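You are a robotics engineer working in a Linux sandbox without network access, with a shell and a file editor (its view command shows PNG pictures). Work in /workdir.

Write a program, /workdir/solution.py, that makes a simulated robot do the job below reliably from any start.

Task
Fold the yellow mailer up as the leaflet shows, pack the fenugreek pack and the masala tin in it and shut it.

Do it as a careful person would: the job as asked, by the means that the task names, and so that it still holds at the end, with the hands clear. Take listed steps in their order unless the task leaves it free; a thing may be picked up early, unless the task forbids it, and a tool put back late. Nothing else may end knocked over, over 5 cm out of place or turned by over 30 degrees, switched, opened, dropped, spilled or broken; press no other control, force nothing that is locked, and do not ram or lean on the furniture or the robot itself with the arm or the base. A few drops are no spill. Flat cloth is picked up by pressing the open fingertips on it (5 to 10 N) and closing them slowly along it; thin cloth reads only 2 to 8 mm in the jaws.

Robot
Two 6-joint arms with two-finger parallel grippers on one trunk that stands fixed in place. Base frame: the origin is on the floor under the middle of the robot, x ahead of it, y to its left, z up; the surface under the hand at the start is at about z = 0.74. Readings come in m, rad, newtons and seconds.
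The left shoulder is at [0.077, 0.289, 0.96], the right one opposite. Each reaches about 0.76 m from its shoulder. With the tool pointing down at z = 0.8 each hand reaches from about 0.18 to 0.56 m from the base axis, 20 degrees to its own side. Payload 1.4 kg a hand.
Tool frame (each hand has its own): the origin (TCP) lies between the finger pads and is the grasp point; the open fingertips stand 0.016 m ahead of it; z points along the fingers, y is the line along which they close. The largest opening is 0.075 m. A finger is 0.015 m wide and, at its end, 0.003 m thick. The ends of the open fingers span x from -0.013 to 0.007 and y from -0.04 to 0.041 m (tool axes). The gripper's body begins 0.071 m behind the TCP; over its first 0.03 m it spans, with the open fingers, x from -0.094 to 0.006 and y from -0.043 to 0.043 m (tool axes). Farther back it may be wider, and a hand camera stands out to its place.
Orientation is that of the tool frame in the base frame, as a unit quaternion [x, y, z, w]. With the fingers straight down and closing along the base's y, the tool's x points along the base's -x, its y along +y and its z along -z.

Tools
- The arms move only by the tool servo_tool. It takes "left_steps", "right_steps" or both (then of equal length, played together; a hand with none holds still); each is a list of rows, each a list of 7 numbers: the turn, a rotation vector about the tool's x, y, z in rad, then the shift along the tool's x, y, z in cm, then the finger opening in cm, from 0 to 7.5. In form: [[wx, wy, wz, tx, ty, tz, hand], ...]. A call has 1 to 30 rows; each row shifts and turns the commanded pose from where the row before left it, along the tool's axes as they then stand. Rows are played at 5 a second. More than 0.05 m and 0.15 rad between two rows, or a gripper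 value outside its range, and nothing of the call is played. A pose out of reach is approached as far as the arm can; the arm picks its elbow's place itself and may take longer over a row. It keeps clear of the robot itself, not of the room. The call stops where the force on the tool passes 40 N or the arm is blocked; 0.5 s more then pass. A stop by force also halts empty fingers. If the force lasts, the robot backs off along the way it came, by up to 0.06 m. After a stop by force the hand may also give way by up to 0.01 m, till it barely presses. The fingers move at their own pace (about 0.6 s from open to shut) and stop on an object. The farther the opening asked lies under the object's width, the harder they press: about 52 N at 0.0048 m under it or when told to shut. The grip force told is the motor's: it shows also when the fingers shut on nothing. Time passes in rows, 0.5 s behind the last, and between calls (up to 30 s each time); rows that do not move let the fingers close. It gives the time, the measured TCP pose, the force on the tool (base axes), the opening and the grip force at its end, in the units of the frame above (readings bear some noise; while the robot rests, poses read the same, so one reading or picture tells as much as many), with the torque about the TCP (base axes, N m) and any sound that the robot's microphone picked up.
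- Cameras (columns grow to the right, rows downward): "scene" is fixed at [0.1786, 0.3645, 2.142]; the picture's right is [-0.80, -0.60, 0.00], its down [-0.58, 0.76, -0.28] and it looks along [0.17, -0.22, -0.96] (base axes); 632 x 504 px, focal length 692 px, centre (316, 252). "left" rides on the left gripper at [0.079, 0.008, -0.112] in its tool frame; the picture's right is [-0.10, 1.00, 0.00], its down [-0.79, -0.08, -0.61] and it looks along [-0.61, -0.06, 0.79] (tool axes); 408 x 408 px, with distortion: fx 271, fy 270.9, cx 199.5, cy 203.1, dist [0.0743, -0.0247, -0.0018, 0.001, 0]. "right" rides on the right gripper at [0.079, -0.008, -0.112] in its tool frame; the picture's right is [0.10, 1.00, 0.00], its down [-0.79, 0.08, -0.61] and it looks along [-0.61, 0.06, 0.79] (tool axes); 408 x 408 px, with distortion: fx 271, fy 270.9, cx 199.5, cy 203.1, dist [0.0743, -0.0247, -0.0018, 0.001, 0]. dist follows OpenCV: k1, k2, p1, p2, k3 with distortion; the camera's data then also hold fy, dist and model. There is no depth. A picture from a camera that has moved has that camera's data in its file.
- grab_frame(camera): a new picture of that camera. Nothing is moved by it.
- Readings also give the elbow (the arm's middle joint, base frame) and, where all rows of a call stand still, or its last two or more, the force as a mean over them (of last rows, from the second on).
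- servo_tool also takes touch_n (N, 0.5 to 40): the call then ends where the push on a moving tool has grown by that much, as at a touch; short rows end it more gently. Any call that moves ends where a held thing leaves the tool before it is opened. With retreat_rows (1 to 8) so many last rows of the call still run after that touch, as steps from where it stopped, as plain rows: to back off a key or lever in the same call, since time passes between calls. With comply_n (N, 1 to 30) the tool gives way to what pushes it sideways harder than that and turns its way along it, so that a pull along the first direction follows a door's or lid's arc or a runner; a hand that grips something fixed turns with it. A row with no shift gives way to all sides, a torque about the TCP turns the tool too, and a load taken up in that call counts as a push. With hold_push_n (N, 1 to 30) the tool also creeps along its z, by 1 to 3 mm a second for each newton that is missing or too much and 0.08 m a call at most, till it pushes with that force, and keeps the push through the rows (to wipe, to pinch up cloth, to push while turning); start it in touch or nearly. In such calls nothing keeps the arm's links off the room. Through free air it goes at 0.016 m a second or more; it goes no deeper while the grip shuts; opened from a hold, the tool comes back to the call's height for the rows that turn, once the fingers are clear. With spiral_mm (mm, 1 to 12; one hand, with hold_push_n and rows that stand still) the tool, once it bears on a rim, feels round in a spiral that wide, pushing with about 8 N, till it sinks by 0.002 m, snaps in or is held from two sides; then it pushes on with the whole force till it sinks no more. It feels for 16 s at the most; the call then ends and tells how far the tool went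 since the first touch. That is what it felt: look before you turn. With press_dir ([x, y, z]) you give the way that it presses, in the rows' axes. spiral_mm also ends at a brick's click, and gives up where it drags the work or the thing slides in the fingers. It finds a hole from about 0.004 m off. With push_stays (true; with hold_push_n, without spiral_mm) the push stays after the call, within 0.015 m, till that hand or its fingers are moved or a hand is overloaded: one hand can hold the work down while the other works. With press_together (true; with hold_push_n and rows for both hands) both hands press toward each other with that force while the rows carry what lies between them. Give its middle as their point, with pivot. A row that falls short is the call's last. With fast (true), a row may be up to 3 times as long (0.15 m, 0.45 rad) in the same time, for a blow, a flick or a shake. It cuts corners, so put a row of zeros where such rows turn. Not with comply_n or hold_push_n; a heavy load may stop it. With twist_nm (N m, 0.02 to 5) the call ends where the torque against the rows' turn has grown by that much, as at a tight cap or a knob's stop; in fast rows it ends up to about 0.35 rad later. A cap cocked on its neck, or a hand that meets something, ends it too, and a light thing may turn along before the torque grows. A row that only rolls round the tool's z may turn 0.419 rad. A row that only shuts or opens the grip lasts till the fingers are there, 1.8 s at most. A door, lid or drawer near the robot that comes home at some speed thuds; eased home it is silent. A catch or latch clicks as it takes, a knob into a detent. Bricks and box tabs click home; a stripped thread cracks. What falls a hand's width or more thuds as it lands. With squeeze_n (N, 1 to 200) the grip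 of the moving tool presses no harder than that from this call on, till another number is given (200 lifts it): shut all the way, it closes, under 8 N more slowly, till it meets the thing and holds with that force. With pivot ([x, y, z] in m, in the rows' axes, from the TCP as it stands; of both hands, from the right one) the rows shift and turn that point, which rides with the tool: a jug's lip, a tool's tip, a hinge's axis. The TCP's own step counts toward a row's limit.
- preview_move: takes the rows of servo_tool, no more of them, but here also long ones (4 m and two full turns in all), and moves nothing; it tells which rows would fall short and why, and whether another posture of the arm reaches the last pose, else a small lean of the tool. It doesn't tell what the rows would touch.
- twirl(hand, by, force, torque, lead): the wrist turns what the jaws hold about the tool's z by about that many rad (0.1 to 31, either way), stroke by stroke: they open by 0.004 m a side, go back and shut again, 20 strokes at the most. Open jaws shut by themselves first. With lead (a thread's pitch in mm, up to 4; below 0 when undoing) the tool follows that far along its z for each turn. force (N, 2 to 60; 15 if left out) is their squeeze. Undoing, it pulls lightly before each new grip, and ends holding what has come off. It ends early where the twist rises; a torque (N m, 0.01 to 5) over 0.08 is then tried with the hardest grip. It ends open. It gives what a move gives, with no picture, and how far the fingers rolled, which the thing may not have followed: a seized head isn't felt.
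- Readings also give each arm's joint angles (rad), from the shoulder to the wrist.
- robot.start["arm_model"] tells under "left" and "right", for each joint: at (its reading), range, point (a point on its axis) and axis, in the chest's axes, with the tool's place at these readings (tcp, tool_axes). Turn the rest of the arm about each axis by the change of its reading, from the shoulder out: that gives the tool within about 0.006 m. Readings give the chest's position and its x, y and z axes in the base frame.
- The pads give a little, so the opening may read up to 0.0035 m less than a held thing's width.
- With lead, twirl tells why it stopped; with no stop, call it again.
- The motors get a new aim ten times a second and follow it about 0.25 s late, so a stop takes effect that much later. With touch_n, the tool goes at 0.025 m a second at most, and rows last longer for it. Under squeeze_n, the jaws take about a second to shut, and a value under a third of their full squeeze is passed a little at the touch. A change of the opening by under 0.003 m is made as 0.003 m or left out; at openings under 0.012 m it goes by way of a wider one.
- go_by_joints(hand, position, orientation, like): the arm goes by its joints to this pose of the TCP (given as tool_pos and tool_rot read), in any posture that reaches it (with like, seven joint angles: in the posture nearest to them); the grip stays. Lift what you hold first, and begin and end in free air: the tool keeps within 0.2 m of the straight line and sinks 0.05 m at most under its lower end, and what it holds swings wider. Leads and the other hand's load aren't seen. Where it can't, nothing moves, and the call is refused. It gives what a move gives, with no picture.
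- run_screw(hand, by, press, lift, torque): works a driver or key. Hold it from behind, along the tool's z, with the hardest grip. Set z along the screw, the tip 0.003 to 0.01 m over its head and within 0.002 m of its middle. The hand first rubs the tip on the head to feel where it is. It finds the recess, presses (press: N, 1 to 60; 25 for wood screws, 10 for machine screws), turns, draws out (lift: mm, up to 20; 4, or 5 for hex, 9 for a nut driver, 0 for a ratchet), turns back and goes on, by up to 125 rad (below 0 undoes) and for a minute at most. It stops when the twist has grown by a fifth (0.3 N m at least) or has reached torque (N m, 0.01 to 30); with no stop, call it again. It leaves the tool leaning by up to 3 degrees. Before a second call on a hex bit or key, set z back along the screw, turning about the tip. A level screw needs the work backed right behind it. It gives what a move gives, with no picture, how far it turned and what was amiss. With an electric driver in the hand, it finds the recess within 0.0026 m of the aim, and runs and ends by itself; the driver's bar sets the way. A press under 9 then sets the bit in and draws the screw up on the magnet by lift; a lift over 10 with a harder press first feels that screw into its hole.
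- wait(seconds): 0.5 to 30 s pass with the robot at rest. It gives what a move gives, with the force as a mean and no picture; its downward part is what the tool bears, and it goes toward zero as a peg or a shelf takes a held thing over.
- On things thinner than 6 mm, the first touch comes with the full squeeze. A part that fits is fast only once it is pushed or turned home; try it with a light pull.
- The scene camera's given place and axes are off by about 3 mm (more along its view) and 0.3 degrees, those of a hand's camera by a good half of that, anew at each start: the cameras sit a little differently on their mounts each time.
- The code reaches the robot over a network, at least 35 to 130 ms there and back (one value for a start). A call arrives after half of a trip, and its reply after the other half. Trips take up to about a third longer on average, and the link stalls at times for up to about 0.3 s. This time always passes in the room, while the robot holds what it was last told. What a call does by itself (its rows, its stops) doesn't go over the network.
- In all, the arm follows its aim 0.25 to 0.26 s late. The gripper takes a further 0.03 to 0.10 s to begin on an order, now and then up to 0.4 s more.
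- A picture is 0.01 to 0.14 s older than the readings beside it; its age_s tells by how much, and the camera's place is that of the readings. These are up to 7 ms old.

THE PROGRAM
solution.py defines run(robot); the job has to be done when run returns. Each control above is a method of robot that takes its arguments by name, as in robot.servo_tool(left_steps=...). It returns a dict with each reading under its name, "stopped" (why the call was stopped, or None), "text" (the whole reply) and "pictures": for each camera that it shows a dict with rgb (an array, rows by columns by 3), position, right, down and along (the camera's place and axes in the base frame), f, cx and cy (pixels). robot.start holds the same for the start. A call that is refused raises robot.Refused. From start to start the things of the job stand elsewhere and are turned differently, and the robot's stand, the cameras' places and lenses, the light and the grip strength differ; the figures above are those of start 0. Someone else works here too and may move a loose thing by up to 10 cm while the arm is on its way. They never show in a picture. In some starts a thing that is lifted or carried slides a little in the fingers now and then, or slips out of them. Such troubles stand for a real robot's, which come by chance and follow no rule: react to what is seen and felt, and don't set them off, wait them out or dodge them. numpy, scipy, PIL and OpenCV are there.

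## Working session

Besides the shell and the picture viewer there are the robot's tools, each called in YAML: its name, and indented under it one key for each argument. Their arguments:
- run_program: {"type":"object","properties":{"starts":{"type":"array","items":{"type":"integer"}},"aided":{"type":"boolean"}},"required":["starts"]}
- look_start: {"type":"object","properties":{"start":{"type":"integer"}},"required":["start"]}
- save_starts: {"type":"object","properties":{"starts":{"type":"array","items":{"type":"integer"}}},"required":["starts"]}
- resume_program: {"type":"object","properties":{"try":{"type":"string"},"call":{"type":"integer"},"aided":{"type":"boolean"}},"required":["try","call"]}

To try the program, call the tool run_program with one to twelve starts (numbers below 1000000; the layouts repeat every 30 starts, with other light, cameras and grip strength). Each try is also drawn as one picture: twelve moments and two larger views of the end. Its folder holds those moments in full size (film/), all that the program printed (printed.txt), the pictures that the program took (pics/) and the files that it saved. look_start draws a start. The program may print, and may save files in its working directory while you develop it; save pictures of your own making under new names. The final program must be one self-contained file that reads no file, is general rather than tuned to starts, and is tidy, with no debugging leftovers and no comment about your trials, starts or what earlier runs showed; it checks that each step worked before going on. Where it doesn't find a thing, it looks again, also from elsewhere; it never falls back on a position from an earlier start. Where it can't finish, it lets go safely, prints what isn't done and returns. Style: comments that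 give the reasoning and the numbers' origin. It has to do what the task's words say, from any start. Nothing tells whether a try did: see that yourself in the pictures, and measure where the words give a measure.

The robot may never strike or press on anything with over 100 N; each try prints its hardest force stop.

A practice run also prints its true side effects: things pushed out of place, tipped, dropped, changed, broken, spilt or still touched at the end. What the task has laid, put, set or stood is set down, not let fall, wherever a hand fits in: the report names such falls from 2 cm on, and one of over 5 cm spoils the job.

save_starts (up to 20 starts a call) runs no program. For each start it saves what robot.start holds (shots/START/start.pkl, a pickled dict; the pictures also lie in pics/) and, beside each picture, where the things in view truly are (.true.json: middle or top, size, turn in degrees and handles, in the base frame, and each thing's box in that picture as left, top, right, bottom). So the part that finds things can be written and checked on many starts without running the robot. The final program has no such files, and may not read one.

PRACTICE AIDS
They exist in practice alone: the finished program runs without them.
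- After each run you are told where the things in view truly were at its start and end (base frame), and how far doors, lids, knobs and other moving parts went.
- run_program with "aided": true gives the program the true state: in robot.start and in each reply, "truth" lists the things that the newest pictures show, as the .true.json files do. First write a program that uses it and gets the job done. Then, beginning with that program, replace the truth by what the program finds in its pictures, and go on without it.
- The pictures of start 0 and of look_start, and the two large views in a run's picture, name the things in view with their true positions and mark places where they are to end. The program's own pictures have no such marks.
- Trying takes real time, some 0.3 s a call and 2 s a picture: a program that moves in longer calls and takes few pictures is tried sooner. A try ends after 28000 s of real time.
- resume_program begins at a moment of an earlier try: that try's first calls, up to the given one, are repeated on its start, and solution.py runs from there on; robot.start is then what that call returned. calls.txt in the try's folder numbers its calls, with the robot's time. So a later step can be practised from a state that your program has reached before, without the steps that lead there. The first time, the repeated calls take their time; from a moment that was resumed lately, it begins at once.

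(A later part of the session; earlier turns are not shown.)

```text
truly, parts that move: yellow mailer front wall turns from 90 (shut) to 0 (open) degrees: 0 at the start, 0 to 139.5 on the way, 89.2 at the end; yellow mailer left front ear turns from 90 (shut) to 0 (open) degrees: -0 at the start, -6.8 to 143.4 on the way, 89.5 at the end; yellow mailer left outer wall turns from 90 (shut) to 0 (open) degrees: 0 at the start, -1 to 90.4 on the way, 89.6 at the end; yellow mailer left wall top turns from 90 (shut) to 0 (open) degrees: 0 at the start, 0 to 98 on the way, 94.7 at the end; yellow mailer left inner wall turns from 90 (shut) to 0 (open) degrees: 0 at the start, -0.2 to 108.1 on the way, 84.7 at the end; yellow mailer right front ear turns from 90 (shut) to 0 (open) degrees: -0 at the start, -6.8 to 146.9 on the way, 89.5 at the end; yellow mailer back wall turns from 90 (shut) to 0 (open) degrees: -0 at the start, -0 to 145.2 on the way, 91.2 at the end; yellow mailer left back ear turns from 90 (shut) to 0 (open) degrees: 0 at the start, -20.7 to 140.5 on the way, 89.6 at the end
Step: lift the back wall
Step: lift the front wall
Step: stand the front wall up
Step: lift the lid
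Step: stand the back wall up
Step: fold the left front ear in
Step: fold the left back ear in
Step: fold the right front ear in
Step: fold the right back ear in
Step: fold the right back ear in, once more
Step: raise the right wall
Step: raise the left wall
Step: lock the right wall
Step: lock the left wall
Step: pack the fenugreek pack
Step: pack the masala tin
Step: fold the right wing
Step: fold the left wing
Step: bend the flap
Step: shut the lid
The mailer is folded, packed and shut.

start 179: the program ran to its end; ended at 1601 s after 822 calls; force stops 0; side effects: none; picture: runs/116_start179/film.png
truly, at the start (base frame, m): yellow mailer middle [0.303, 0.163, 0.741], turned -88.0 degrees; fenugreek pack middle [0.407, -0.186, 0.758], turned -14.0 degrees; yellow mailer inside top [0.307, 0.163, 0.743], turned -88.0 degrees; masala tin middle [0.384, -0.277, 0.758], turned -14.0 degrees; yellow mailer right outer wall middle [0.308, 0.028, 0.741], turned to 0.0 degrees (shut 90.0, open 0.0); yellow mailer back wall middle [0.396, 0.167, 0.741], turned to -0.0 degrees (shut 90.0, open 0.0); yellow mailer right back ear middle [0.399, 0.039, 0.741], turned to 0.0 degrees (shut 90.0, open 0.0); yellow mailer front wall middle [0.21, 0.16, 0.741], turned to 0.0 degrees (shut 90.0, open 0.0); yellow mailer right wall top middle [0.309, -0.007, 0.741], turned to 0.0 degrees (shut 90.0, open 0.0); yellow mailer right front ear middle [0.216, 0.032, 0.741], turned to -0.0 degrees (shut 90.0, open 0.0); yellow mailer right inner wall middle [0.31, -0.041, 0.741], turned to 0.0 degrees (shut 90.0, open 0.0); yellow mailer lid middle [0.487, 0.17, 0.741], turned to -0.0 degrees (shut 90.0, open 0.0); yellow mailer left outer wall middle [0.298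, 0.298, 0.741], turned to 0.0 degrees (shut 90.0, open 0.0); yellow mailer right lid wing middle [0.493, 0.055, 0.741], turned to 0.0 degrees (shut 90.0, open 0.0); bamboo board middle [0.395, -0.231, 0.744], turned -14.0 degrees; yellow mailer left back ear middle [0.39, 0.294, 0.741], turned to 0.0 degrees (shut 90.0, open 0.0)
truly, at the end (base frame, m): yellow mailer middle [0.419, 0.355, 0.741], turned -136.0 degrees; yellow mailer front wall middle [0.376, 0.4, 0.773], turned to 89.2 degrees (shut 90.0, open 0.0); yellow mailer tuck flap middle [0.378, 0.397, 0.772], turned to 88.6 degrees (shut 90.0, open 0.0); yellow mailer lid middle [0.419, 0.355, 0.802], turned to 91.0 degrees (shut 90.0, open 0.0); yellow mailer right wall top middle [0.347, 0.285, 0.804], turned to 91.2 degrees (shut 90.0, open 0.0); yellow mailer left wall top middle [0.491, 0.425, 0.804], turned to 94.0 degrees (shut 90.0, open 0.0); yellow mailer right outer wall middle [0.345, 0.283, 0.773], turned to 89.6 degrees (shut 90.0, open 0.0); yellow mailer right lid wing middle [0.353, 0.291, 0.779], turned to 89.1 degrees (shut 90.0, open 0.0); yellow mailer right inner wall middle [0.35, 0.288, 0.773], turned to 88.1 degrees (shut 90.0, open 0.0); yellow mailer back wall middle [0.462, 0.311, 0.773], turned to 91.2 degrees (shut 90.0, open 0.0); yellow mailer left lid wing middle [0.486, 0.419, 0.779], turned to 89.0 degrees (shut 90.0, open 0.0); yellow mailer left inner wall middle [0.488, 0.422, 0.773], turned to 85.3 degrees (shut 90.0, open 0.0); yellow mailer left outer wall middle [0.494, 0.427, 0.773], turned to 89.6 degrees (shut 90.0, open 0.0); mailer leaflet middle [0.738, 0.187, 0.873], turned -94.0 degrees; bamboo board middle [0.396, -0.231, 0.744], turned -14.0 degrees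; blue napkin middle [0.541, 0.718, 0.765], its own corners [[0.5, 0.726, 0.741], [0.538, 0.828, 0.741], [0.492, 0.737, 0.789], [0.607, 0.594, 0.743]], 21% lying open
truly, parts that move: yellow mailer right outer wall turns from 90 (shut) to 0 (open) degrees: 0 at the start, -1.4 to 90.4 on the way, 89.6 at the end; yellow mailer back wall turns from 90 (shut) to 0 (open) degrees: -0 at the start, -0 to 144.2 on the way, 91.2 at the end; yellow mailer right back ear turns from 90 (shut) to 0 (open) degrees: 0 at the start, -18.2 to 147.6 on the way, 89.5 at the end; yellow mailer front wall turns from 90 (shut) to 0 (open) degrees: 0 at the start, 0 to 139.6 on the way, 89.2 at the end; yellow mailer right wall top turns from 90 (shut) to 0 (open) degrees: 0 at the start, -0.2 to 98.5 on the way, 91.2 at the end; yellow mailer right front ear turns from 90 (shut) to 0 (open) degrees: -0 at the start, -6.9 to 143.2 on the way, 89.5 at the end; yellow mailer right inner wall turns from 90 (shut) to 0 (open) degrees: 0 at the start, 0 to 111 on the way, 88.1 at the end; yellow mailer lid turns from 90 (shut) to 0 (open) degrees: -0 at the start, -5.1 to 91 on the way, 91 at the end
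Step: lift the back wall
Step: lift the front wall
Step: lift the front wall, once more
Step: lift the front wall, once more
Step: lift the front wall, once more
Step: stand the front wall up
Step: lift the lid
Step: stand the back wall up
Step: fold the left front ear in
Step: fold the left back ear in
Step: fold the right front ear in
Step: fold the right back ear in
Step: fold the right back ear in, once more
Step: raise the right wall
Step: raise the left wall
Step: lock the right wall
Step: lock the left wall
Step: pack the fenugreek pack
Step: pack the masala tin
Broken off: the masala tin is not in the jaws
Step: pack the masala tin, once more
Step: fold the right wing
Step: fold the left wing
Step: bend the flap
Step: shut the lid
The mailer is folded, packed and shut.

start 182: the program ran to its end; ended at 1445 s after 758 calls; force stops 0; side effects: none; picture: runs/116_start182/film.png
truly, at the start (base frame, m): yellow mailer middle [0.307, 0.238, 0.741], turned -115.0 degrees; fenugreek pack middle [0.392, -0.155, 0.758], turned 115.0 degrees; yellow mailer inside top [0.311, 0.236, 0.743], turned -115.0 degrees; masala tin middle [0.477, -0.115, 0.758], turned 115.0 degrees; yellow mailer back wall middle [0.392, 0.198, 0.741], turned to -0.0 degrees (shut 90.0, open 0.0); yellow mailer front wall middle [0.223, 0.277, 0.741], turned to 0.0 degrees (shut 90.0, open 0.0); yellow mailer left outer wall middle [0.364, 0.36, 0.741], turned to 0.0 degrees (shut 90.0, open 0.0); yellow mailer right outer wall middle [0.25, 0.116, 0.741], turned to 0.0 degrees (shut 90.0, open 0.0); yellow mailer left back ear middle [0.444, 0.315, 0.741], turned to 0.0 degrees (shut 90.0, open 0.0); yellow mailer right back ear middle [0.336, 0.084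, 0.741], turned to 0.0 degrees (shut 90.0, open 0.0); yellow mailer lid middle [0.474, 0.16, 0.741], turned to -0.0 degrees (shut 90.0, open 0.0); yellow mailer left wall top middle [0.379, 0.392, 0.741], turned to 0.0 degrees (shut 90.0, open 0.0); yellow mailer left front ear middle [0.278, 0.392, 0.741], turned to -0.0 degrees (shut 90.0, open 0.0); yellow mailer right wall top middle [0.235, 0.084, 0.741], turned to 0.0 degrees (shut 90.0, open 0.0); yellow mailer right front ear middle [0.17, 0.161, 0.741], turned to -0.0 degrees (shut 90.0, open 0.0); yellow mailer left lid wing middle [0.524, 0.264, 0.741], turned to 0.0 degrees (shut 90.0, open 0.0)
truly, at the end (base frame, m): bamboo board middle [0.434, -0.135, 0.744], turned 115.0 degrees; yellow mailer right wall top middle [0.483, 0.031, 0.805], turned to 81.0 degrees (shut 90.0, open 0.0); yellow mailer left wall top middle [0.4, 0.214, 0.805], turned to 90.4 degrees (shut 90.0, open 0.0); yellow mailer right outer wall middle [0.484, 0.028, 0.773], turned to 89.6 degrees (shut 90.0, open 0.0); yellow mailer right lid wing middle [0.48, 0.038, 0.779], turned to 89.1 degrees (shut 90.0, open 0.0); yellow mailer right inner wall middle [0.481, 0.035, 0.775], turned to 98.3 degrees (shut 90.0, open 0.0); yellow mailer left lid wing middle [0.404, 0.207, 0.779], turned to 89.1 degrees (shut 90.0, open 0.0); yellow mailer left outer wall middle [0.399, 0.217, 0.773], turned to 89.6 degrees (shut 90.0, open 0.0); yellow mailer left inner wall middle [0.402, 0.21, 0.773], turned to 89.0 degrees (shut 90.0, open 0.0); yellow mailer front wall middle [0.385, 0.097, 0.773], turned to 89.2 degrees (shut 90.0, open 0.0); yellow mailer tuck flap middle [0.388, 0.098, 0.772], turned to 88.6 degrees (shut 90.0, open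 0.0); yellow mailer lid middle [0.442, 0.122, 0.802], turned to 91.0 degrees (shut 90.0, open 0.0); yellow mailer back wall middle [0.497, 0.147, 0.773], turned to 91.2 degrees (shut 90.0, open 0.0); yellow t-shirt middle [0.533, -0.39, 0.772], its own corners (two of the hem, then the upper outer ends) [[0.454, -0.395, 0.741], [0.526, -0.387, 0.741], [0.582, -0.489, 0.741], [0.478, -0.313, 0.741]], the middle of its top edge [0.617, -0.414, 0.745], 21% lying open; mailer leaflet middle [0.738, 0.295, 0.873], turned -96.0 degrees
truly, parts that move: yellow mailer back wall turns from 90 (shut) to 0 (open) degrees: -0 at the start, -0 to 143.8 on the way, 91.2 at the end; yellow mailer front wall turns from 90 (shut) to 0 (open) degrees: 0 at the start, 0 to 139.4 on the way, 89.2 at the end; yellow mailer left outer wall turns from 90 (shut) to 0 (open) degrees: 0 at the start, 0 to 90.4 on the way, 89.6 at the end; yellow mailer right outer wall turns from 90 (shut) to 0 (open) degrees: 0 at the start, 0 to 90.4 on the way, 89.6 at the end; yellow mailer left back ear turns from 90 (shut) to 0 (open) degrees: 0 at the start, -17.1 to 139.7 on the way, 89.5 at the end; yellow mailer right back ear turns from 90 (shut) to 0 (open) degrees: 0 at the start, -17.1 to 142.8 on the way, 89.5 at the end; yellow mailer lid turns from 90 (shut) to 0 (open) degrees: -0 at the start, -5 to 91 on the way, 91 at the end; yellow mailer left wall top turns from 90 (shut) to 0 (open) degrees: 0 at the start, -0.1 to 98 on the way, 90.4 at the end
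Step: lift the back wall
Step: lift the front wall
Step: lift the front wall, once more
Step: lift the front wall, once more
Step: lift the front wall, once more
Step: stand the front wall up
Step: lift the lid
Step: stand the back wall up
Step: fold the left front ear in
Step: fold the left back ear in
Step: fold the right front ear in
Step: fold the right back ear in
Step: raise the right wall
Step: raise the left wall
Step: lock the right wall
Step: lock the left wall
Step: pack the fenugreek pack
Step: pack the masala tin
Step: fold the right wing
Step: fold the left wing
Step: bend the flap
Step: shut the lid
The mailer is folded, packed and shut.

start 188: the program ran to its end; ended at 1601 s after 825 calls; force stops 0; side effects: none; picture: runs/116_start188/film.png
truly, at the start (base frame, m): yellow mailer middle [0.437, 0.282, 0.741], turned -67.0 degrees; fenugreek pack middle [0.509, -0.112, 0.758], turned -37.0 degrees; yellow mailer inside top [0.44, 0.283, 0.743], turned -67.0 degrees; masala tin middle [0.452, -0.186, 0.758], turned -37.0 degrees; yellow mailer front wall middle [0.351, 0.246, 0.741], turned to 0.0 degrees (shut 90.0, open 0.0); yellow mailer left front ear middle [0.303, 0.364, 0.741], turned to -0.0 degrees (shut 90.0, open 0.0); yellow mailer left outer wall middle [0.385, 0.406, 0.741], turned to 0.0 degrees (shut 90.0, open 0.0); yellow mailer left wall top middle [0.371, 0.438, 0.741], turned to 0.0 degrees (shut 90.0, open 0.0); yellow mailer left inner wall middle [0.358, 0.47, 0.741], turned to 0.0 degrees (shut 90.0, open 0.0); yellow mailer left back ear middle [0.472, 0.435, 0.741], turned to 0.0 degrees (shut 90.0, open 0.0); yellow mailer back wall middle [0.523, 0.318, 0.741], turned to -0.0 degrees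 (shut 90.0, open 0.0); yellow mailer right front ear middle [0.401, 0.129, 0.741], turned to -0.0 degrees (shut 90.0, open 0.0); yellow mailer right outer wall middle [0.489, 0.157, 0.741], turned to 0.0 degrees (shut 90.0, open 0.0); yellow mailer right wall top middle [0.502, 0.125, 0.741], turned to 0.0 degrees (shut 90.0, open 0.0); yellow mailer right back ear middle [0.57, 0.199, 0.741], turned to 0.0 degrees (shut 90.0, open 0.0); yellow mailer left lid wing middle [0.563, 0.46, 0.741], turned to 0.0 degrees (shut 90.0, open 0.0)
truly, at the end (base frame, m): yellow mailer front wall middle [0.351, 0.371, 0.773], turned to 89.2 degrees (shut 90.0, open 0.0); yellow mailer tuck flap middle [0.353, 0.369, 0.772], turned to 88.6 degrees (shut 90.0, open 0.0); yellow mailer lid middle [0.395, 0.327, 0.802], turned to 91.0 degrees (shut 90.0, open 0.0); yellow mailer right wall top middle [0.323, 0.257, 0.805], turned to 82.0 degrees (shut 90.0, open 0.0); yellow mailer right lid wing middle [0.33, 0.264, 0.779], turned to 95.2 degrees (shut 90.0, open 0.0); yellow mailer right inner wall middle [0.326, 0.26, 0.774], turned to 97.2 degrees (shut 90.0, open 0.0); yellow mailer right outer wall middle [0.321, 0.255, 0.773], turned to 89.6 degrees (shut 90.0, open 0.0); yellow mailer left wall top middle [0.466, 0.398, 0.805], turned to 90.2 degrees (shut 90.0, open 0.0); bamboo board middle [0.48, -0.149, 0.744], turned -37.0 degrees; yellow mailer left inner wall middle [0.463, 0.395, 0.773], turned to 89.2 degrees (shut 90.0, open 0.0); yellow mailer left outer wall middle [0.468, 0.4, 0.773], turned to 89.6 degrees (shut 90.0, open 0.0); yellow mailer back wall middle [0.437, 0.284, 0.773], turned to 91.2 degrees (shut 90.0, open 0.0); mailer leaflet middle [0.846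, 0.15, 0.873], turned -101.0 degrees
truly, parts that move: yellow mailer front wall turns from 90 (shut) to 0 (open) degrees: 0 at the start, 0 to 139.8 on the way, 89.2 at the end; yellow mailer left front ear turns from 90 (shut) to 0 (open) degrees: -0 at the start, -7.3 to 144.5 on the way, 89.5 at the end; yellow mailer left outer wall turns from 90 (shut) to 0 (open) degrees: 0 at the start, 0 to 90.4 on the way, 89.6 at the end; yellow mailer left wall top turns from 90 (shut) to 0 (open) degrees: 0 at the start, 0 to 98.1 on the way, 90.2 at the end; yellow mailer left inner wall turns from 90 (shut) to 0 (open) degrees: 0 at the start, 0 to 109.1 on the way, 89.2 at the end; yellow mailer left back ear turns from 90 (shut) to 0 (open) degrees: 0 at the start, -21.6 to 137.5 on the way, 89.5 at the end; yellow mailer back wall turns from 90 (shut) to 0 (open) degrees: -0 at the start, -0.1 to 145.5 on the way, 91.2 at the end; yellow mailer right front ear turns from 90 (shut) to 0 (open) degrees: -0 at the start, -7.3 to 141.7 on the way, 89.5 at the end
Step: lift the back wall
Step: lift the front wall
Step: stand the front wall up
Step: lift the lid
Step: stand the back wall up
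Step: fold the left front ear in
Step: fold the left back ear in
Step: fold the right front ear in
Step: fold the right back ear in
Step: fold the right back ear in, once more
Step: raise the right wall
Step: raise the left wall
Step: lock the right wall
Step: lock the left wall
Step: pack the fenugreek pack
Step: pack the masala tin
Step: fold the right wing
Step: fold the right wing, once more
Step: fold the left wing
Step: bend the flap
Step: shut the lid
The mailer is folded, packed and shut.

start 193: the program ran to its end; ended at 1637 s after 854 calls; force stops 1, the hardest at 40 N; side effects: none; picture: runs/116_start193/film.png
truly, at the start (base frame, m): yellow mailer middle [0.293, 0.254, 0.741], turned -91.0 degrees; fenugreek pack middle [0.415, -0.17, 0.758], turned 179.0 degrees; yellow mailer inside top [0.297, 0.254, 0.743], turned -91.0 degrees; masala tin middle [0.416, -0.076, 0.758], turned 179.0 degrees; yellow t-shirt middle [0.533, -0.39, 0.772], its own corners (two of the hem, then the upper outer ends) [[0.454, -0.395, 0.741], [0.526, -0.387, 0.741], [0.582, -0.489, 0.741], [0.478, -0.313, 0.741]], the middle of its top edge [0.617, -0.414, 0.745], 21% lying open; yellow mailer back wall middle [0.386, 0.252, 0.741], turned to -0.0 degrees (shut 90.0, open 0.0); yellow mailer front wall middle [0.2, 0.255, 0.741], turned to 0.0 degrees (shut 90.0, open 0.0); yellow mailer right outer wall middle [0.29, 0.119, 0.741], turned to 0.0 degrees (shut 90.0, open 0.0); yellow mailer right back ear middle [0.382, 0.124, 0.741], turned to 0.0 degrees (shut 90.0, open 0.0); yellow mailer left outer wall middle [0.296, 0.389, 0.741], turned to 0.0 degrees (shut 90.0, open 0.0); yellow mailer left back ear middle [0.387, 0.379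, 0.741], turned to 0.0 degrees (shut 90.0, open 0.0); yellow mailer right wall top middle [0.29, 0.084, 0.741], turned to 0.0 degrees (shut 90.0, open 0.0); yellow mailer lid middle [0.477, 0.25, 0.741], turned to -0.0 degrees (shut 90.0, open 0.0); yellow mailer right front ear middle [0.199, 0.128, 0.741], turned to -0.0 degrees (shut 90.0, open 0.0); yellow mailer left front ear middle [0.204, 0.383, 0.741], turned to -0.0 degrees (shut 90.0, open 0.0); yellow mailer left wall top middle [0.296, 0.423, 0.741], turned to 0.0 degrees (shut 90.0, open 0.0)
truly, at the end (base frame, m): yellow mailer front wall middle [0.385, 0.36, 0.773], turned to 89.2 degrees (shut 90.0, open 0.0); yellow mailer tuck flap middle [0.388, 0.358, 0.772], turned to 88.6 degrees (shut 90.0, open 0.0); yellow mailer lid middle [0.429, 0.316, 0.802], turned to 91.0 degrees (shut 90.0, open 0.0); yellow mailer right wall top middle [0.358, 0.246, 0.805], turned to 80.9 degrees (shut 90.0, open 0.0); bamboo board middle [0.415, -0.123, 0.744], turned 179.0 degrees; yellow mailer left wall top middle [0.5, 0.387, 0.805], turned to 89.0 degrees (shut 90.0, open 0.0); yellow mailer right lid wing middle [0.364, 0.252, 0.779], turned to 90.0 degrees (shut 90.0, open 0.0); yellow mailer right inner wall middle [0.36, 0.249, 0.775], turned to 98.4 degrees (shut 90.0, open 0.0); yellow mailer right outer wall middle [0.355, 0.244, 0.773], turned to 89.6 degrees (shut 90.0, open 0.0); yellow mailer left inner wall middle [0.498, 0.384, 0.774], turned to 90.3 degrees (shut 90.0, open 0.0); yellow mailer left outer wall middle [0.503, 0.389, 0.773], turned to 89.6 degrees (shut 90.0, open 0.0); yellow mailer back wall middle [0.472, 0.273, 0.773], turned to 91.2 degrees (shut 90.0, open 0.0); mailer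 leaflet middle [0.741, 0.273, 0.873], turned -82.0 degrees
truly, parts that move: yellow mailer back wall turns from 90 (shut) to 0 (open) degrees: -0 at the start, -0.3 to 145.1 on the way, 91.2 at the end; yellow mailer front wall turns from 90 (shut) to 0 (open) degrees: 0 at the start, 0 to 122.1 on the way, 89.2 at the end; yellow mailer right outer wall turns from 90 (shut) to 0 (open) degrees: 0 at the start, -0.1 to 90.4 on the way, 89.6 at the end; yellow mailer right back ear turns from 90 (shut) to 0 (open) degrees: 0 at the start, -20.2 to 144 on the way, 89.5 at the end; yellow mailer left outer wall turns from 90 (shut) to 0 (open) degrees: 0 at the start, -2 to 90.4 on the way, 89.6 at the end; yellow mailer left back ear turns from 90 (shut) to 0 (open) degrees: 0 at the start, -20.2 to 144.9 on the way, 89.5 at the end; yellow mailer right wall top turns from 90 (shut) to 0 (open) degrees: 0 at the start, 0 to 97.8 on the way, 80.9 at the end; yellow mailer lid turns from 90 (shut) to 0 (open) degrees: -0 at the start, -5.3 to 91 on the way, 91 at the end
Step: lift the back wall
Broken off: the left arm was stopped: stopped in row 9 (left hand): the force on the tool passed its limit at 40 N (the readings are from after the stop); the commanded pose is now the measured one
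Step: lift the back wall, once more
Step: lift the front wall
Step: lift the front wall, once more
Step: lift the front wall, once more
Step: lift the front wall, once more
Step: stand the front wall up
Broken off: no way to get at it
Step: stand the front wall up, once more
Broken off: no way to get at it
Step: stand the front wall up, once more
Broken off: no way to get at it
Step: stand the front wall up, once more
Broken off: no way to get at it
Step: lift the lid
Step: stand the back wall up
Step: fold the left front ear in
Step: fold the left back ear in
Step: fold the right front ear in
Step: fold the right back ear in
Step: raise the right wall
Step: raise the left wall
Step: lock the right wall
Step: lock the left wall
Step: pack the fenugreek pack
Step: pack the masala tin
Step: fold the right wing
Step: fold the left wing
Step: bend the flap
Step: shut the lid
The mailer is folded, packed and shut.

start 194: the program ran to its end; ended at 1594 s after 839 calls; force stops 1, the hardest at 40 N; side effects: none; picture: runs/116_start194/film.png
truly, at the start (base frame, m): yellow mailer middle [0.416, 0.345, 0.741], turned -95.0 degrees; fenugreek pack middle [0.427, 0.004, 0.758], turned 14.0 degrees; yellow mailer inside top [0.419, 0.344, 0.743], turned -95.0 degrees; masala tin middle [0.45, -0.087, 0.758], turned 14.0 degrees; yellow mailer right front ear middle [0.312, 0.226, 0.741], turned to -0.0 degrees (shut 90.0, open 0.0); yellow mailer front wall middle [0.323, 0.353, 0.741], turned to 0.0 degrees (shut 90.0, open 0.0); yellow mailer right outer wall middle [0.403, 0.21, 0.741], turned to 0.0 degrees (shut 90.0, open 0.0); yellow mailer right wall top middle [0.4, 0.175, 0.741], turned to 0.0 degrees (shut 90.0, open 0.0);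 yellow mailer right inner wall middle [0.396, 0.141, 0.741], turned to 0.0 degrees (shut 90.0, open 0.0); yellow mailer left front ear middle [0.336, 0.48, 0.741], turned to -0.0 degrees (shut 90.0, open 0.0); yellow mailer right back ear middle [0.495, 0.209, 0.741], turned to 0.0 degrees (shut 90.0, open 0.0); yellow mailer back wall middle [0.508, 0.336, 0.741], turned to -0.0 degrees (shut 90.0, open 0.0); yellow mailer left outer wall middle [0.428, 0.479, 0.741], turned to 0.0 degrees (shut 90.0, open 0.0); yellow t-shirt middle [0.633, -0.391, 0.772], its own corners (two of the hem, then the upper outer ends) [[0.554, -0.395, 0.741], [0.626, -0.387, 0.741], [0.682, -0.489, 0.741], [0.578, -0.314, 0.741]], the middle of its top edge [0.717, -0.414, 0.745], 21% lying open; yellow mailer left wall top middle [0.431, 0.514, 0.741], turned to 0.0 degrees (shut 90.0, open 0.0); yellow mailer left back ear middle [0.519, 0.463, 0.741], turned to 0.0 degrees (shut 90.0, open 0.0)
truly, at the end (base frame, m): bamboo board middle [0.439, -0.042, 0.744], turned 14.0 degrees; yellow mailer front wall middle [0.375, 0.359, 0.773], turned to 89.2 degrees (shut 90.0, open 0.0); yellow mailer tuck flap middle [0.377, 0.357, 0.772], turned to 88.6 degrees (shut 90.0, open 0.0); yellow mailer lid middle [0.418, 0.314, 0.802], turned to 91.0 degrees (shut 90.0, open 0.0); yellow mailer left wall top middle [0.491, 0.383, 0.805], turned to 87.3 degrees (shut 90.0, open 0.0); yellow mailer right wall top middle [0.345, 0.245, 0.805], turned to 89.5 degrees (shut 90.0, open 0.0); yellow mailer left inner wall middle [0.488, 0.38, 0.774], turned to 92.1 degrees (shut 90.0, open 0.0); yellow mailer left outer wall middle [0.493, 0.385, 0.773], turned to 89.6 degrees (shut 90.0, open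 0.0); yellow mailer right lid wing middle [0.351, 0.251, 0.779], turned to 89.1 degrees (shut 90.0, open 0.0); yellow mailer right inner wall middle [0.348, 0.248, 0.774], turned to 89.8 degrees (shut 90.0, open 0.0); yellow mailer right outer wall middle [0.342, 0.243, 0.773], turned to 89.6 degrees (shut 90.0, open 0.0); yellow mailer back wall middle [0.46, 0.27, 0.773], turned to 91.2 degrees (shut 90.0, open 0.0); mailer leaflet middle [0.852, 0.174, 0.873], turned -87.0 degrees
truly, parts that move: yellow mailer right front ear turns from 90 (shut) to 0 (open) degrees: -0 at the start, -7.1 to 141.7 on the way, 89.5 at the end; yellow mailer front wall turns from 90 (shut) to 0 (open) degrees: 0 at the start, 0 to 139.7 on the way, 89.2 at the end; yellow mailer right outer wall turns from 90 (shut) to 0 (open) degrees: 0 at the start, 0 to 90.4 on the way, 89.6 at the end; yellow mailer right wall top turns from 90 (shut) to 0 (open) degrees: 0 at the start, -0.4 to 98.1 on the way, 89.5 at the end; yellow mailer right inner wall turns from 90 (shut) to 0 (open) degrees: 0 at the start, -0.3 to 110.2 on the way, 89.8 at the end; yellow mailer left front ear turns from 90 (shut) to 0 (open) degrees: -0 at the start, -7.1 to 142.7 on the way, 89.5 at the end; yellow mailer right back ear turns from 90 (shut) to 0 (open) degrees: 0 at the start, -16.6 to 152.4 on the way, 89.5 at the end; yellow mailer back wall turns from 90 (shut) to 0 (open) degrees: -0 at the start, -0 to 143.5 on the way, 91.2 at the end
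Step: lift the back wall
Step: lift the front wall
Step: stand the front wall up
Step: lift the lid
Step: stand the back wall up
Step: fold the left front ear in
Step: fold the left back ear in
Step: fold the right front ear in
Step: fold the right back ear in
Step: fold the right back ear in, once more
Step: raise the right wall
Step: raise the left wall
Step: lock the right wall
Step: lock the left wall
Step: pack the fenugreek pack
Step: pack the masala tin
Step: fold the right wing
Step: fold the left wing
Step: bend the flap
Step: shut the lid
The mailer is folded, packed and shut.

start 197: the program ran to its end; ended at 1313 s after 719 calls; force stops 0; side effects: none; picture: runs/116_start197/film.png
truly, at the start (base frame, m): yellow mailer middle [0.486, 0.209, 0.741], turned -23.0 degrees; fenugreek pack middle [0.411, -0.149, 0.758], turned 84.0 degrees; yellow mailer inside top [0.488, 0.213, 0.743], turned -23.0 degrees; masala tin middle [0.504, -0.159, 0.758], turned 84.0 degrees; yellow mailer left outer wall middle [0.362, 0.262, 0.741], turned to -0.0 degrees (shut 90.0, open 0.0); yellow mailer left wall top middle [0.33, 0.276, 0.741], turned to 0.0 degrees (shut 90.0, open 0.0); yellow mailer left inner wall middle [0.299, 0.289, 0.741], turned to 0.0 degrees (shut 90.0, open 0.0); yellow mailer left front ear middle [0.333, 0.175, 0.741], turned to -0.0 degrees (shut 90.0, open 0.0); yellow mailer left back ear middle [0.405, 0.343, 0.741], turned to 0.0 degrees (shut 90.0, open 0.0); yellow mailer front wall middle [0.45, 0.124, 0.741], turned to 0.0 degrees (shut 90.0, open 0.0); yellow mailer back wall middle [0.523, 0.295, 0.741], turned to -0.0 degrees (shut 90.0, open 0.0); yellow mailer left lid wing middle [0.453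, 0.425, 0.741], turned to 0.0 degrees (shut 90.0, open 0.0); yellow mailer lid middle [0.559, 0.379, 0.741], turned to 0.0 degrees (shut 90.0, open 0.0); yellow mailer right outer wall middle [0.61, 0.156, 0.741], turned to 0.0 degrees (shut 90.0, open 0.0); yellow t-shirt middle [0.683, -0.44, 0.772], its own corners (two of the hem, then the upper outer ends) [[0.604, -0.445, 0.741], [0.676, -0.437, 0.741], [0.732, -0.539, 0.741], [0.628, -0.363, 0.741]], the middle of its top edge [0.767, -0.463, 0.745], 21% lying open; yellow mailer right front ear middle [0.567, 0.075, 0.741], turned to -0.0 degrees (shut 90.0, open 0.0)
truly, at the end (base frame, m): yellow mailer middle [0.419, 0.32, 0.741], turned -136.0 degrees; yellow mailer front wall middle [0.376, 0.364, 0.773], turned to 89.2 degrees (shut 90.0, open 0.0); yellow mailer tuck flap middle [0.378, 0.362, 0.772], turned to 88.6 degrees (shut 90.0, open 0.0); yellow mailer lid middle [0.419, 0.319, 0.802], turned to 91.0 degrees (shut 90.0, open 0.0); yellow mailer right wall top middle [0.348, 0.25, 0.805], turned to 85.8 degrees (shut 90.0, open 0.0); bamboo board middle [0.457, -0.154, 0.744], turned 84.0 degrees; yellow mailer right lid wing middle [0.354, 0.256, 0.779], turned to 91.8 degrees (shut 90.0, open 0.0); yellow mailer right inner wall middle [0.35, 0.252, 0.774], turned to 93.5 degrees (shut 90.0, open 0.0); yellow mailer right outer wall middle [0.345, 0.247, 0.773], turned to 89.6 degrees (shut 90.0, open 0.0); yellow mailer left wall top middle [0.491, 0.39, 0.805], turned to 88.3 degrees (shut 90.0, open 0.0); yellow mailer left lid wing middle [0.484, 0.383, 0.779], turned to 94.1 degrees (shut 90.0, open 0.0); yellow mailer back wall middle [0.462, 0.276, 0.773], turned to 91.2 degrees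 (shut 90.0, open 0.0); yellow mailer left inner wall middle [0.488, 0.387, 0.774], turned to 91.0 degrees (shut 90.0, open 0.0); yellow mailer left outer wall middle [0.493, 0.392, 0.773], turned to 89.6 degrees (shut 90.0, open 0.0)
truly, parts that move: yellow mailer left outer wall turns from 90 (shut) to 0 (open) degrees: -0 at the start, -0.4 to 90.4 on the way, 89.6 at the end; yellow mailer left wall top turns from 90 (shut) to 0 (open) degrees: 0 at the start, 0 to 96.6 on the way, 88.3 at the end; yellow mailer left inner wall turns from 90 (shut) to 0 (open) degrees: 0 at the start, -0.1 to 109 on the way, 91 at the end; yellow mailer left front ear turns from 90 (shut) to 0 (open) degrees: -0 at the start, -6.7 to 144.1 on the way, 89.5 at the end; yellow mailer left back ear turns from 90 (shut) to 0 (open) degrees: 0 at the start, -21.6 to 137.4 on the way, 89.5 at the end; yellow mailer front wall turns from 90 (shut) to 0 (open) degrees: 0 at the start, 0 to 139.3 on the way, 89.2 at the end; yellow mailer back wall turns from 90 (shut) to 0 (open) degrees: -0 at the start, -0 to 145.6 on the way, 91.2 at the end; yellow mailer left lid wing turns from 90 (shut) to 0 (open) degrees: 0 at the start, -6.5 to 161.7 on the way, 94.1 at the end
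Step: lift the back wall
Step: lift the front wall
Step: lift the lid
Step: stand the back wall up
Step: fold the left front ear in
Step: fold the left back ear in
Step: fold the right front ear in
Step: fold the right back ear in
Step: raise the right wall
Step: raise the left wall
Step: lock the right wall
Step: lock the left wall
Step: pack the fenugreek pack
Broken off: the right arm was stopped: stopped in row 5 (right hand): the held thing left the tool; the commanded pose is now the measured one
Step: pack the fenugreek pack, once more
Step: pack the masala tin
Step: fold the right wing
Step: fold the left wing
Step: bend the flap
Step: shut the lid
The mailer is folded, packed and shut.

start 201: the program ran to its end; ended at 1682 s after 872 calls; force stops 0; side effects: none; picture: runs/116_start201/film.png
truly, at the start (base frame, m): yellow mailer middle [0.5, 0.269, 0.741], turned -87.0 degrees; fenugreek pack middle [0.585, -0.163, 0.758], turned -146.0 degrees; yellow mailer inside top [0.504, 0.269, 0.743], turned -87.0 degrees; masala tin middle [0.532, -0.085, 0.758], turned -146.0 degrees; yellow mailer front wall middle [0.407, 0.264, 0.741], turned to 0.0 degrees (shut 90.0, open 0.0); yellow mailer right front ear middle [0.415, 0.137, 0.741], turned to -0.0 degrees (shut 90.0, open 0.0); yellow mailer left front ear middle [0.402, 0.391, 0.741], turned to -0.0 degrees (shut 90.0, open 0.0); yellow mailer right outer wall middle [0.507, 0.134, 0.741], turned to 0.0 degrees (shut 90.0, open 0.0); yellow mailer right wall top middle [0.508, 0.099, 0.741], turned to 0.0 degrees (shut 90.0, open 0.0); yellow mailer right inner wall middle [0.51, 0.065, 0.741], turned to 0.0 degrees (shut 90.0, open 0.0); yellow mailer left outer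 wall middle [0.494, 0.403, 0.741], turned to 0.0 degrees (shut 90.0, open 0.0); yellow mailer back wall middle [0.593, 0.273, 0.741], turned to -0.0 degrees (shut 90.0, open 0.0); yellow mailer left wall top middle [0.492, 0.438, 0.741], turned to 0.0 degrees (shut 90.0, open 0.0); yellow mailer right back ear middle [0.598, 0.146, 0.741], turned to 0.0 degrees (shut 90.0, open 0.0); yellow mailer left inner wall middle [0.49, 0.472, 0.741], turned to 0.0 degrees (shut 90.0, open 0.0); yellow mailer left back ear middle [0.586, 0.4, 0.741], turned to 0.0 degrees (shut 90.0, open 0.0)
truly, at the end (base frame, m): yellow mailer middle [0.423, 0.323, 0.741], turned -135.0 degrees; yellow mailer front wall middle [0.378, 0.367, 0.773], turned to 89.2 degrees (shut 90.0, open 0.0); yellow mailer tuck flap middle [0.381, 0.365, 0.772], turned to 88.6 degrees (shut 90.0, open 0.0); yellow mailer lid middle [0.423, 0.323, 0.802], turned to 91.0 degrees (shut 90.0, open 0.0); yellow mailer right wall top middle [0.352, 0.252, 0.805], turned to 80.8 degrees (shut 90.0, open 0.0); yellow mailer left wall top middle [0.493, 0.395, 0.805], turned to 83.9 degrees (shut 90.0, open 0.0); yellow mailer right lid wing middle [0.359, 0.259, 0.779], turned to 94.4 degrees (shut 90.0, open 0.0); bamboo board middle [0.558, -0.124, 0.744], turned -146.0 degrees; yellow mailer right inner wall middle [0.355, 0.255, 0.775], turned to 98.5 degrees (shut 90.0, open 0.0); yellow mailer right outer wall middle [0.35, 0.249, 0.773], turned to 89.6 degrees (shut 90.0, open 0.0); yellow mailer left lid wing middle [0.487, 0.389, 0.779], turned to 89.1 degrees (shut 90.0, open 0.0); yellow mailer left inner wall middle [0.49, 0.392, 0.774], turned to 95.4 degrees (shut 90.0, open 0.0); yellow mailer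 left outer wall middle [0.495, 0.397, 0.773], turned to 89.6 degrees (shut 90.0, open 0.0); yellow mailer back wall middle [0.466, 0.281, 0.773], turned to 91.2 degrees (shut 90.0, open 0.0)
truly, parts that move: yellow mailer front wall turns from 90 (shut) to 0 (open) degrees: 0 at the start, 0 to 138.8 on the way, 89.2 at the end; yellow mailer right front ear turns from 90 (shut) to 0 (open) degrees: -0 at the start, -6.1 to 143.2 on the way, 89.5 at the end; yellow mailer left front ear turns from 90 (shut) to 0 (open) degrees: -0 at the start, -6.1 to 144.3 on the way, 89.5 at the end; yellow mailer right outer wall turns from 90 (shut) to 0 (open) degrees: 0 at the start, 0 to 90.4 on the way, 89.6 at the end; yellow mailer right wall top turns from 90 (shut) to 0 (open) degrees: 0 at the start, 0 to 93.6 on the way, 80.8 at the end; yellow mailer right inner wall turns from 90 (shut) to 0 (open) degrees: 0 at the start, -0.1 to 112.4 on the way, 98.5 at the end; yellow mailer left outer wall turns from 90 (shut) to 0 (open) degrees: 0 at the start, 0 to 90.4 on the way, 89.6 at the end; yellow mailer back wall turns from 90 (shut) to 0 (open) degrees: -0 at the start, -0 to 144.7 on the way, 91.2 at the end
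Step: lift the back wall
Broken off: the jaws got no hold
Step: lift the back wall, once more
Step: lift the front wall
Step: stand the front wall up
Step: lift the lid
Step: stand the back wall up
Step: fold the left front ear in
Step: fold the left back ear in
Step: fold the right front ear in
Step: fold the right back ear in
Step: fold the right back ear in, once more
Step: raise the right wall
Step: raise the left wall
Step: lock the right wall
Broken off: no way to get at it
Step: lock the left wall
Step: lock the right wall, once more
Step: pack the fenugreek pack
Step: pack the masala tin
Step: fold the right wing
Step: fold the right wing, once more
Step: fold the left wing
Step: bend the flap
Step: shut the lid
The mailer is folded, packed and shut.
```

```bash
cd /workdir; cmp solution.py /tmp/clean_116.py && echo same; cmp solution.py runs/116_start174/solution.py && echo "same as run"; python3 /tmp/chk.py 116
```

```text
same
same as run
```

View /workdir/v/a.png

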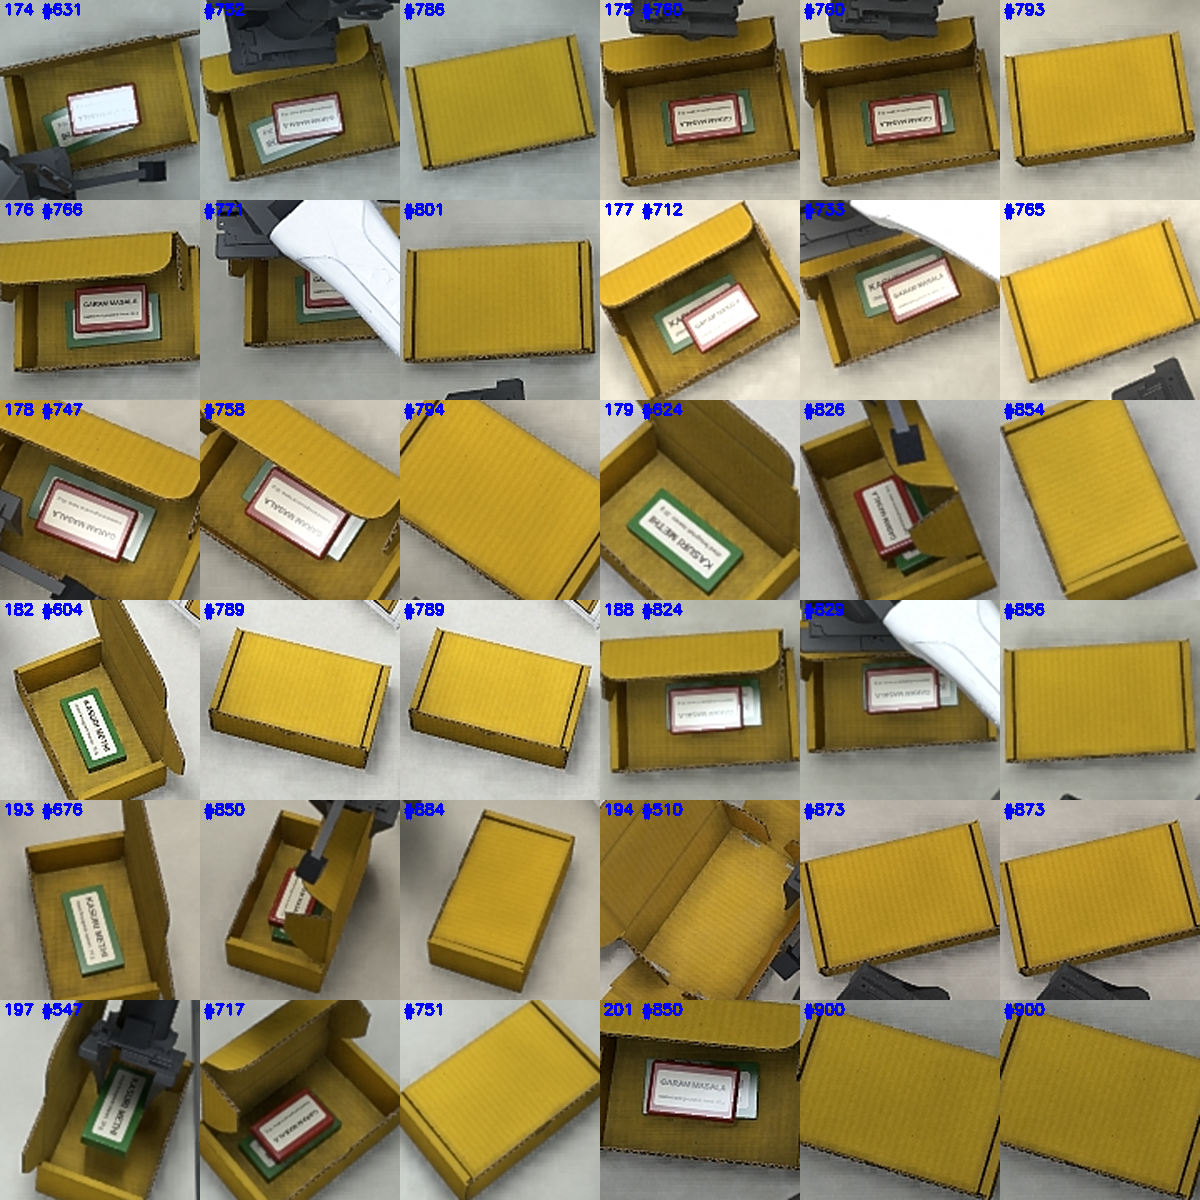

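```bash
cd /workdir; cat > /tmp/c5.py <<'E'
import glob,cv2,numpy as np
def num(f): return int(f.split('/')[-1].split('_')[0])
def pics(s,cam): return sorted(glob.glob('runs/116_start%d/pics/*_%s.png'%(s,cam)),key=num)
def t(f):
    im=cv2.imread(f); im=cv2.resize(im,(378,300)); cv2.putText(im,f.split('start')[1].replace('/pics/',' '),(3,14),0,.5,(255,0,0),2); return im
a=[pics(182,'scene')[i] for i in (-12,-8,-5,-1)]+[pics(194,'scene')[i] for i in (-12,-8,-5,-1)]
ims=[t(f) for f in a]
cv2.imwrite('v/a.png',np.vstack([np.hstack(ims[i:i+4]) for i in range(0,len(ims),4)]))
for s,lo,hi in ((174,490,640),(179,620,720),(197,480,580)): print(s,[f.split('/')[-1][:5] for f in sorted(pics(s,'*'),key=num) if lo<num(f)<hi])
E
python3 /tmp/c5.py; sed -n '/def picks/,/def work_off/p' src/e_job.py
```

```text
174 ['497_s', '498_l', '534_s', '535_l', '536_r', '537_s', '539_r', '550_s', '551_l', '552_r', '553_s', '555_r', '564_s', '565_r', '572_r', '575_s', '576_l', '577_r', '578_s', '580_r', '589_s', '590_r', '603_r', '607_s', '608_l', '609_r', '611_s', '612_l', '620_s', '621_l', '622_r', '624_s', '625_l', '631_s', '632_r']
179 ['621_r', '624_s', '625_l', '626_r', '627_s', '628_r', '629_l', '631_r', '644_s', '645_l', '646_r', '647_s', '648_r', '649_l', '652_s', '656_r', '666_s', '667_r', '674_r', '676_s', '677_l', '678_r', '681_s', '682_l', '692_s', '693_l', '694_r', '696_s', '697_l', '703_s', '704_r']
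197 ['481_l', '516_s', '517_l', '518_r', '519_s', '521_r', '535_s', '536_l', '537_r', '538_s', '540_r', '547_s', '548_r', '557_r', '560_s', '561_l', '562_r', '563_s', '565_r', '573_s', '574_r']
    def picks(self, hand, item, size):
        """Tool poses that take an item where it lies, for each grip with five rolls, the least first; and a function
        that tells which of them the hand can get to with the box at some place."""
        poses = item @ np.array([[side_grip(size, lean, roll, flip) for roll in (0, 5, -5, 10, -10)] for lean, flip in GRIPS])
        stops, card = np.stack([poses, shift(60 * Z) @ poses], 2), cloud(self.angles)[::2]
        good = (hand.roughly(stops)[1].min(2) > 0.12) & (trunk_gap(stops).min(2) > 15)
        good &= self.ground.above(moved(poses, CORNERS)).min(2) > 0

        def free(box):
            points, clear = moved(box, card), good.copy()
            points = points[np.linalg.norm((points - item[:3, 3])[:, :2], axis=1) < 220]
            clear[good] = body_gap(moved(inverse(poses[good]), points)).min(1, initial=99) > 12
            return clear

        return poses, free

    def find(self, name, foot):
        """Look for an item with every camera, and again with the arms elsewhere."""
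        for far, y in ((None, 0), (440, -200), (560, 0), (400, -350), (660, 200)):
            if far:
                self.stand_clear(far, lying(360, y, -90))
            for camera in ('scene', RIGHT, LEFT):
                if (item := self.spot(name, camera, foot)) is not None:
                    return item
        raise Trouble(f'the {name} is nowhere to be seen')

    def close_in(self, hand, name, item, foot, grip, later):
        """Bring the open hand over an item till its own camera shows it there.  Gives the pose to take it in."""
        for _ in range(4):
            poses, free = self.picks(hand, item, ITEMS[name][0])
            if not (rolls := free(self.box)[grip]).any():
                raise Trouble(f'the {name} is out of reach')
            pose = poses[grip, rolls.argmax()]
            self.make_way(hand, np.array([shift(60 * Z) @ pose, pose, *later]))
            self.travel(hand, shift(60 * Z) @ pose, 75)
            item, before = self.spot(name, hand.side, foot), item
            if item is None:
                break
            item = item @ turn(Z, 180 * (item[:3, 0] @ before[:3, 0] < 0))
            # If it lies much as it was thought to, the small rest is made up on the way down; else the hand follows it
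            # and looks again.
            if np.linalg.norm(item[:3, 3] - before[:3, 3]) < 25 and item[:3, 0] @ before[:3, 0] > cos(20):
                return item @ inverse(before) @ pose
        raise Trouble(f'the {name} is not where it was')

    def set_down(self, hand, pose, width):
        """Lower what the jaws hold till it rests (pose in the floor's frame), and let go."""
        self.settle(hand)
        self.move(hand, [shift(8 * Z) @ pose], step=12, hold=1, squeeze_n=GENTLE)
        self.move(hand, [pose, (pose, None, -3 * Z)], step=4, squeeze_n=GENTLE)
        hand.load = hand.load[:0]
        # Opening by only 4 mm a side keeps the fingers off the walls.
        self.move(hand, [(pose, width + 8)] * 3 + [shift(60 * Z) @ pose], hold=0, squeeze_n=200)

    def pack(self, name, rest, attempt):
        """An item lies on the board, unless it has been dropped or pushed off it."""
        size, foot = ITEMS[name][0], (BOARD, BOARD, 0)[attempt % 3]
        work, item = place_ways(self.angles, size, rest), self.find(name, foot)
        free = {side: self.picks(hand, item, size)[1] for side, hand in self.hands.items()}
        work.barred = lambda side, box: ~free[side](box).any(1)[work.details]
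        hand, i, _ = self.plan(work, enough=0.9)
        lean, flip = GRIPS[work.details[i]]
        pick = self.close_in(hand, name, item, foot, work.details[i], self.box @ work.poses[i])
        pose = inverse(self.box) @ pick
        self.move(hand, [shift(25 * Z) @ pose], step=20)
        self.settle(hand)
        self.move(hand, [pose], step=10)
        self.move(hand, [(pose, size[1] - 10)], hold=6, squeeze_n=GENTLE)
        note(' holds %.1f' % hand.width)
        if abs(hand.width - size[1]) > 6:
            self.move(hand, [(pose, 75)] * 3 + [shift(60 * Z) @ pose], hold=0, squeeze_n=200)
            raise Trouble(f'the {name} is not in the jaws')
        hand.load = moved(inverse(side_grip(size, lean, 0, flip)), lattice((-size[0] / 2, -size[1] / 2, 0), (size[0] / 2, size[1] / 2, size[2]), 20))
        try:
            self.move(hand, [shift(60 * Z) @ pose], step=15, squeeze_n=GENTLE)
            self.travel(hand, self.box @ work.poses[i, 0], size[1] - 10, 0.6, GENTLE)
            self.look(hand)
            self.move(hand, [work.poses[i, 0]], squeeze_n=GENTLE)
            self.set_down(hand, work.poses[i, 2], size[1])
        except Trouble:
            # What is still in the jaws goes back to where it lay; it is never let fall.
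            if len(hand.load) and abs(hand.width - size[1]) < 6:
                self.travel(hand, shift(60 * Z) @ pick, size[1] - 10, 0.6, GENTLE)
                self.set_down(hand, inverse(self.box) @ pick, size[1])
            raise
        finally:
            hand.load = hand.load[:0]
        self.move(hand, [shift(15 * Z) @ work.poses[i, 0]])
        self.take_stock(self.view(hand.side))
        self.review()

    def work_off(self, *steps):
```

View /workdir/v/a.png

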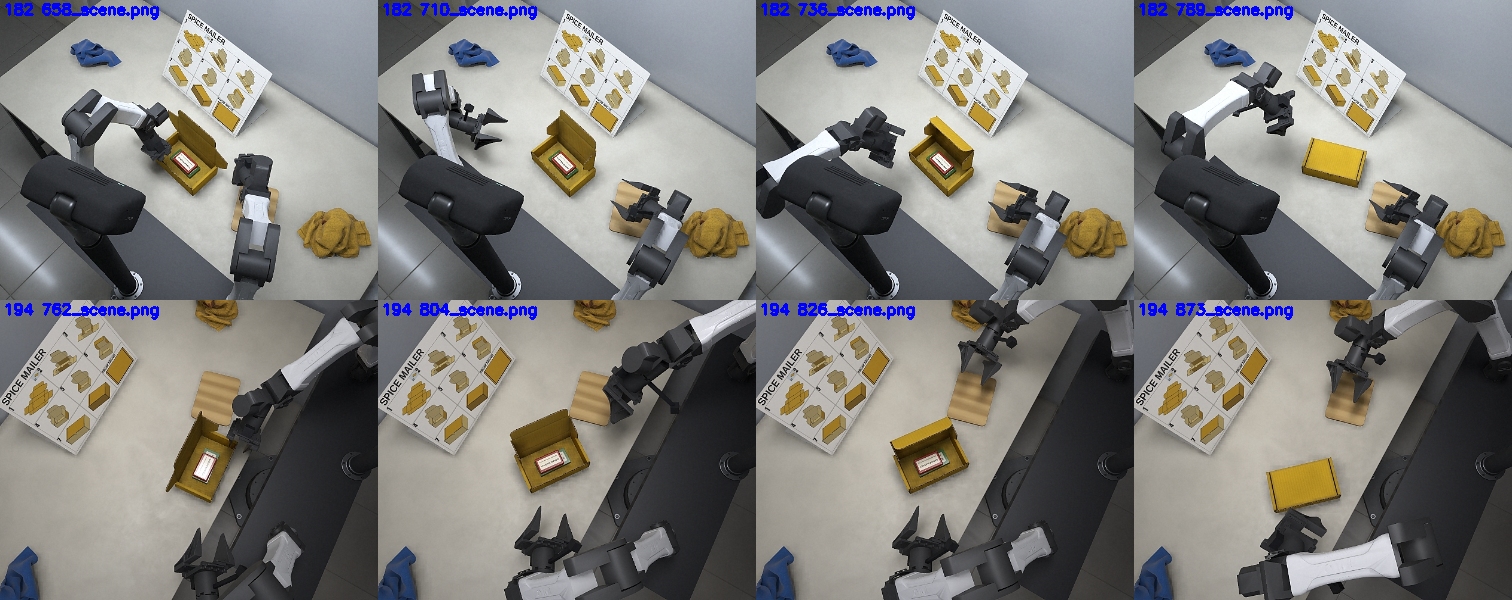

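```bash
cd /workdir; cat > /tmp/c6.py <<'E'
import glob,cv2,numpy as np
def t(s,k):
    f=glob.glob('runs/116_start%d/pics/%s*.png'%(s,k))[0]; im=cv2.resize(cv2.imread(f),(300,250) if '_s' in k else (250,250)); cv2.putText(im,'%d %s'%(s,k),(3,14),0,.5,(255,0,0),2); return im
rows=[np.hstack([t(s,k) for k in ks]) for s,ks in ((174,('537_s','539_r','553_s','555_r','572_r')),(179,('627_s','631_r','644_s','656_r','674_r')),(197,('519_s','521_r','538_s','540_r','557_r')))]
cv2.imwrite('v/a.png',np.vstack(rows))
E
python3 /tmp/c6.py; sed -n 492,506p runs/116_start197/calls.txt | tr '\n' ';'
```

```text
492 913.0 s servo_tool;493 916.3 s servo_tool;494 917.9 s servo_tool;495 918.6 s go_by_joints;496 919.3 s go_by_joints;497 921.0 s servo_tool;498 922.3 s servo_tool;499 923.7 s servo_tool;500 927.3 s servo_tool;501 927.3 s grab_frame;502 927.5 s grab_frame;503 927.6 s grab_frame;504 928.4 s grab_frame;505 932.4 s servo_tool;506 932.4 s grab_frame;
```

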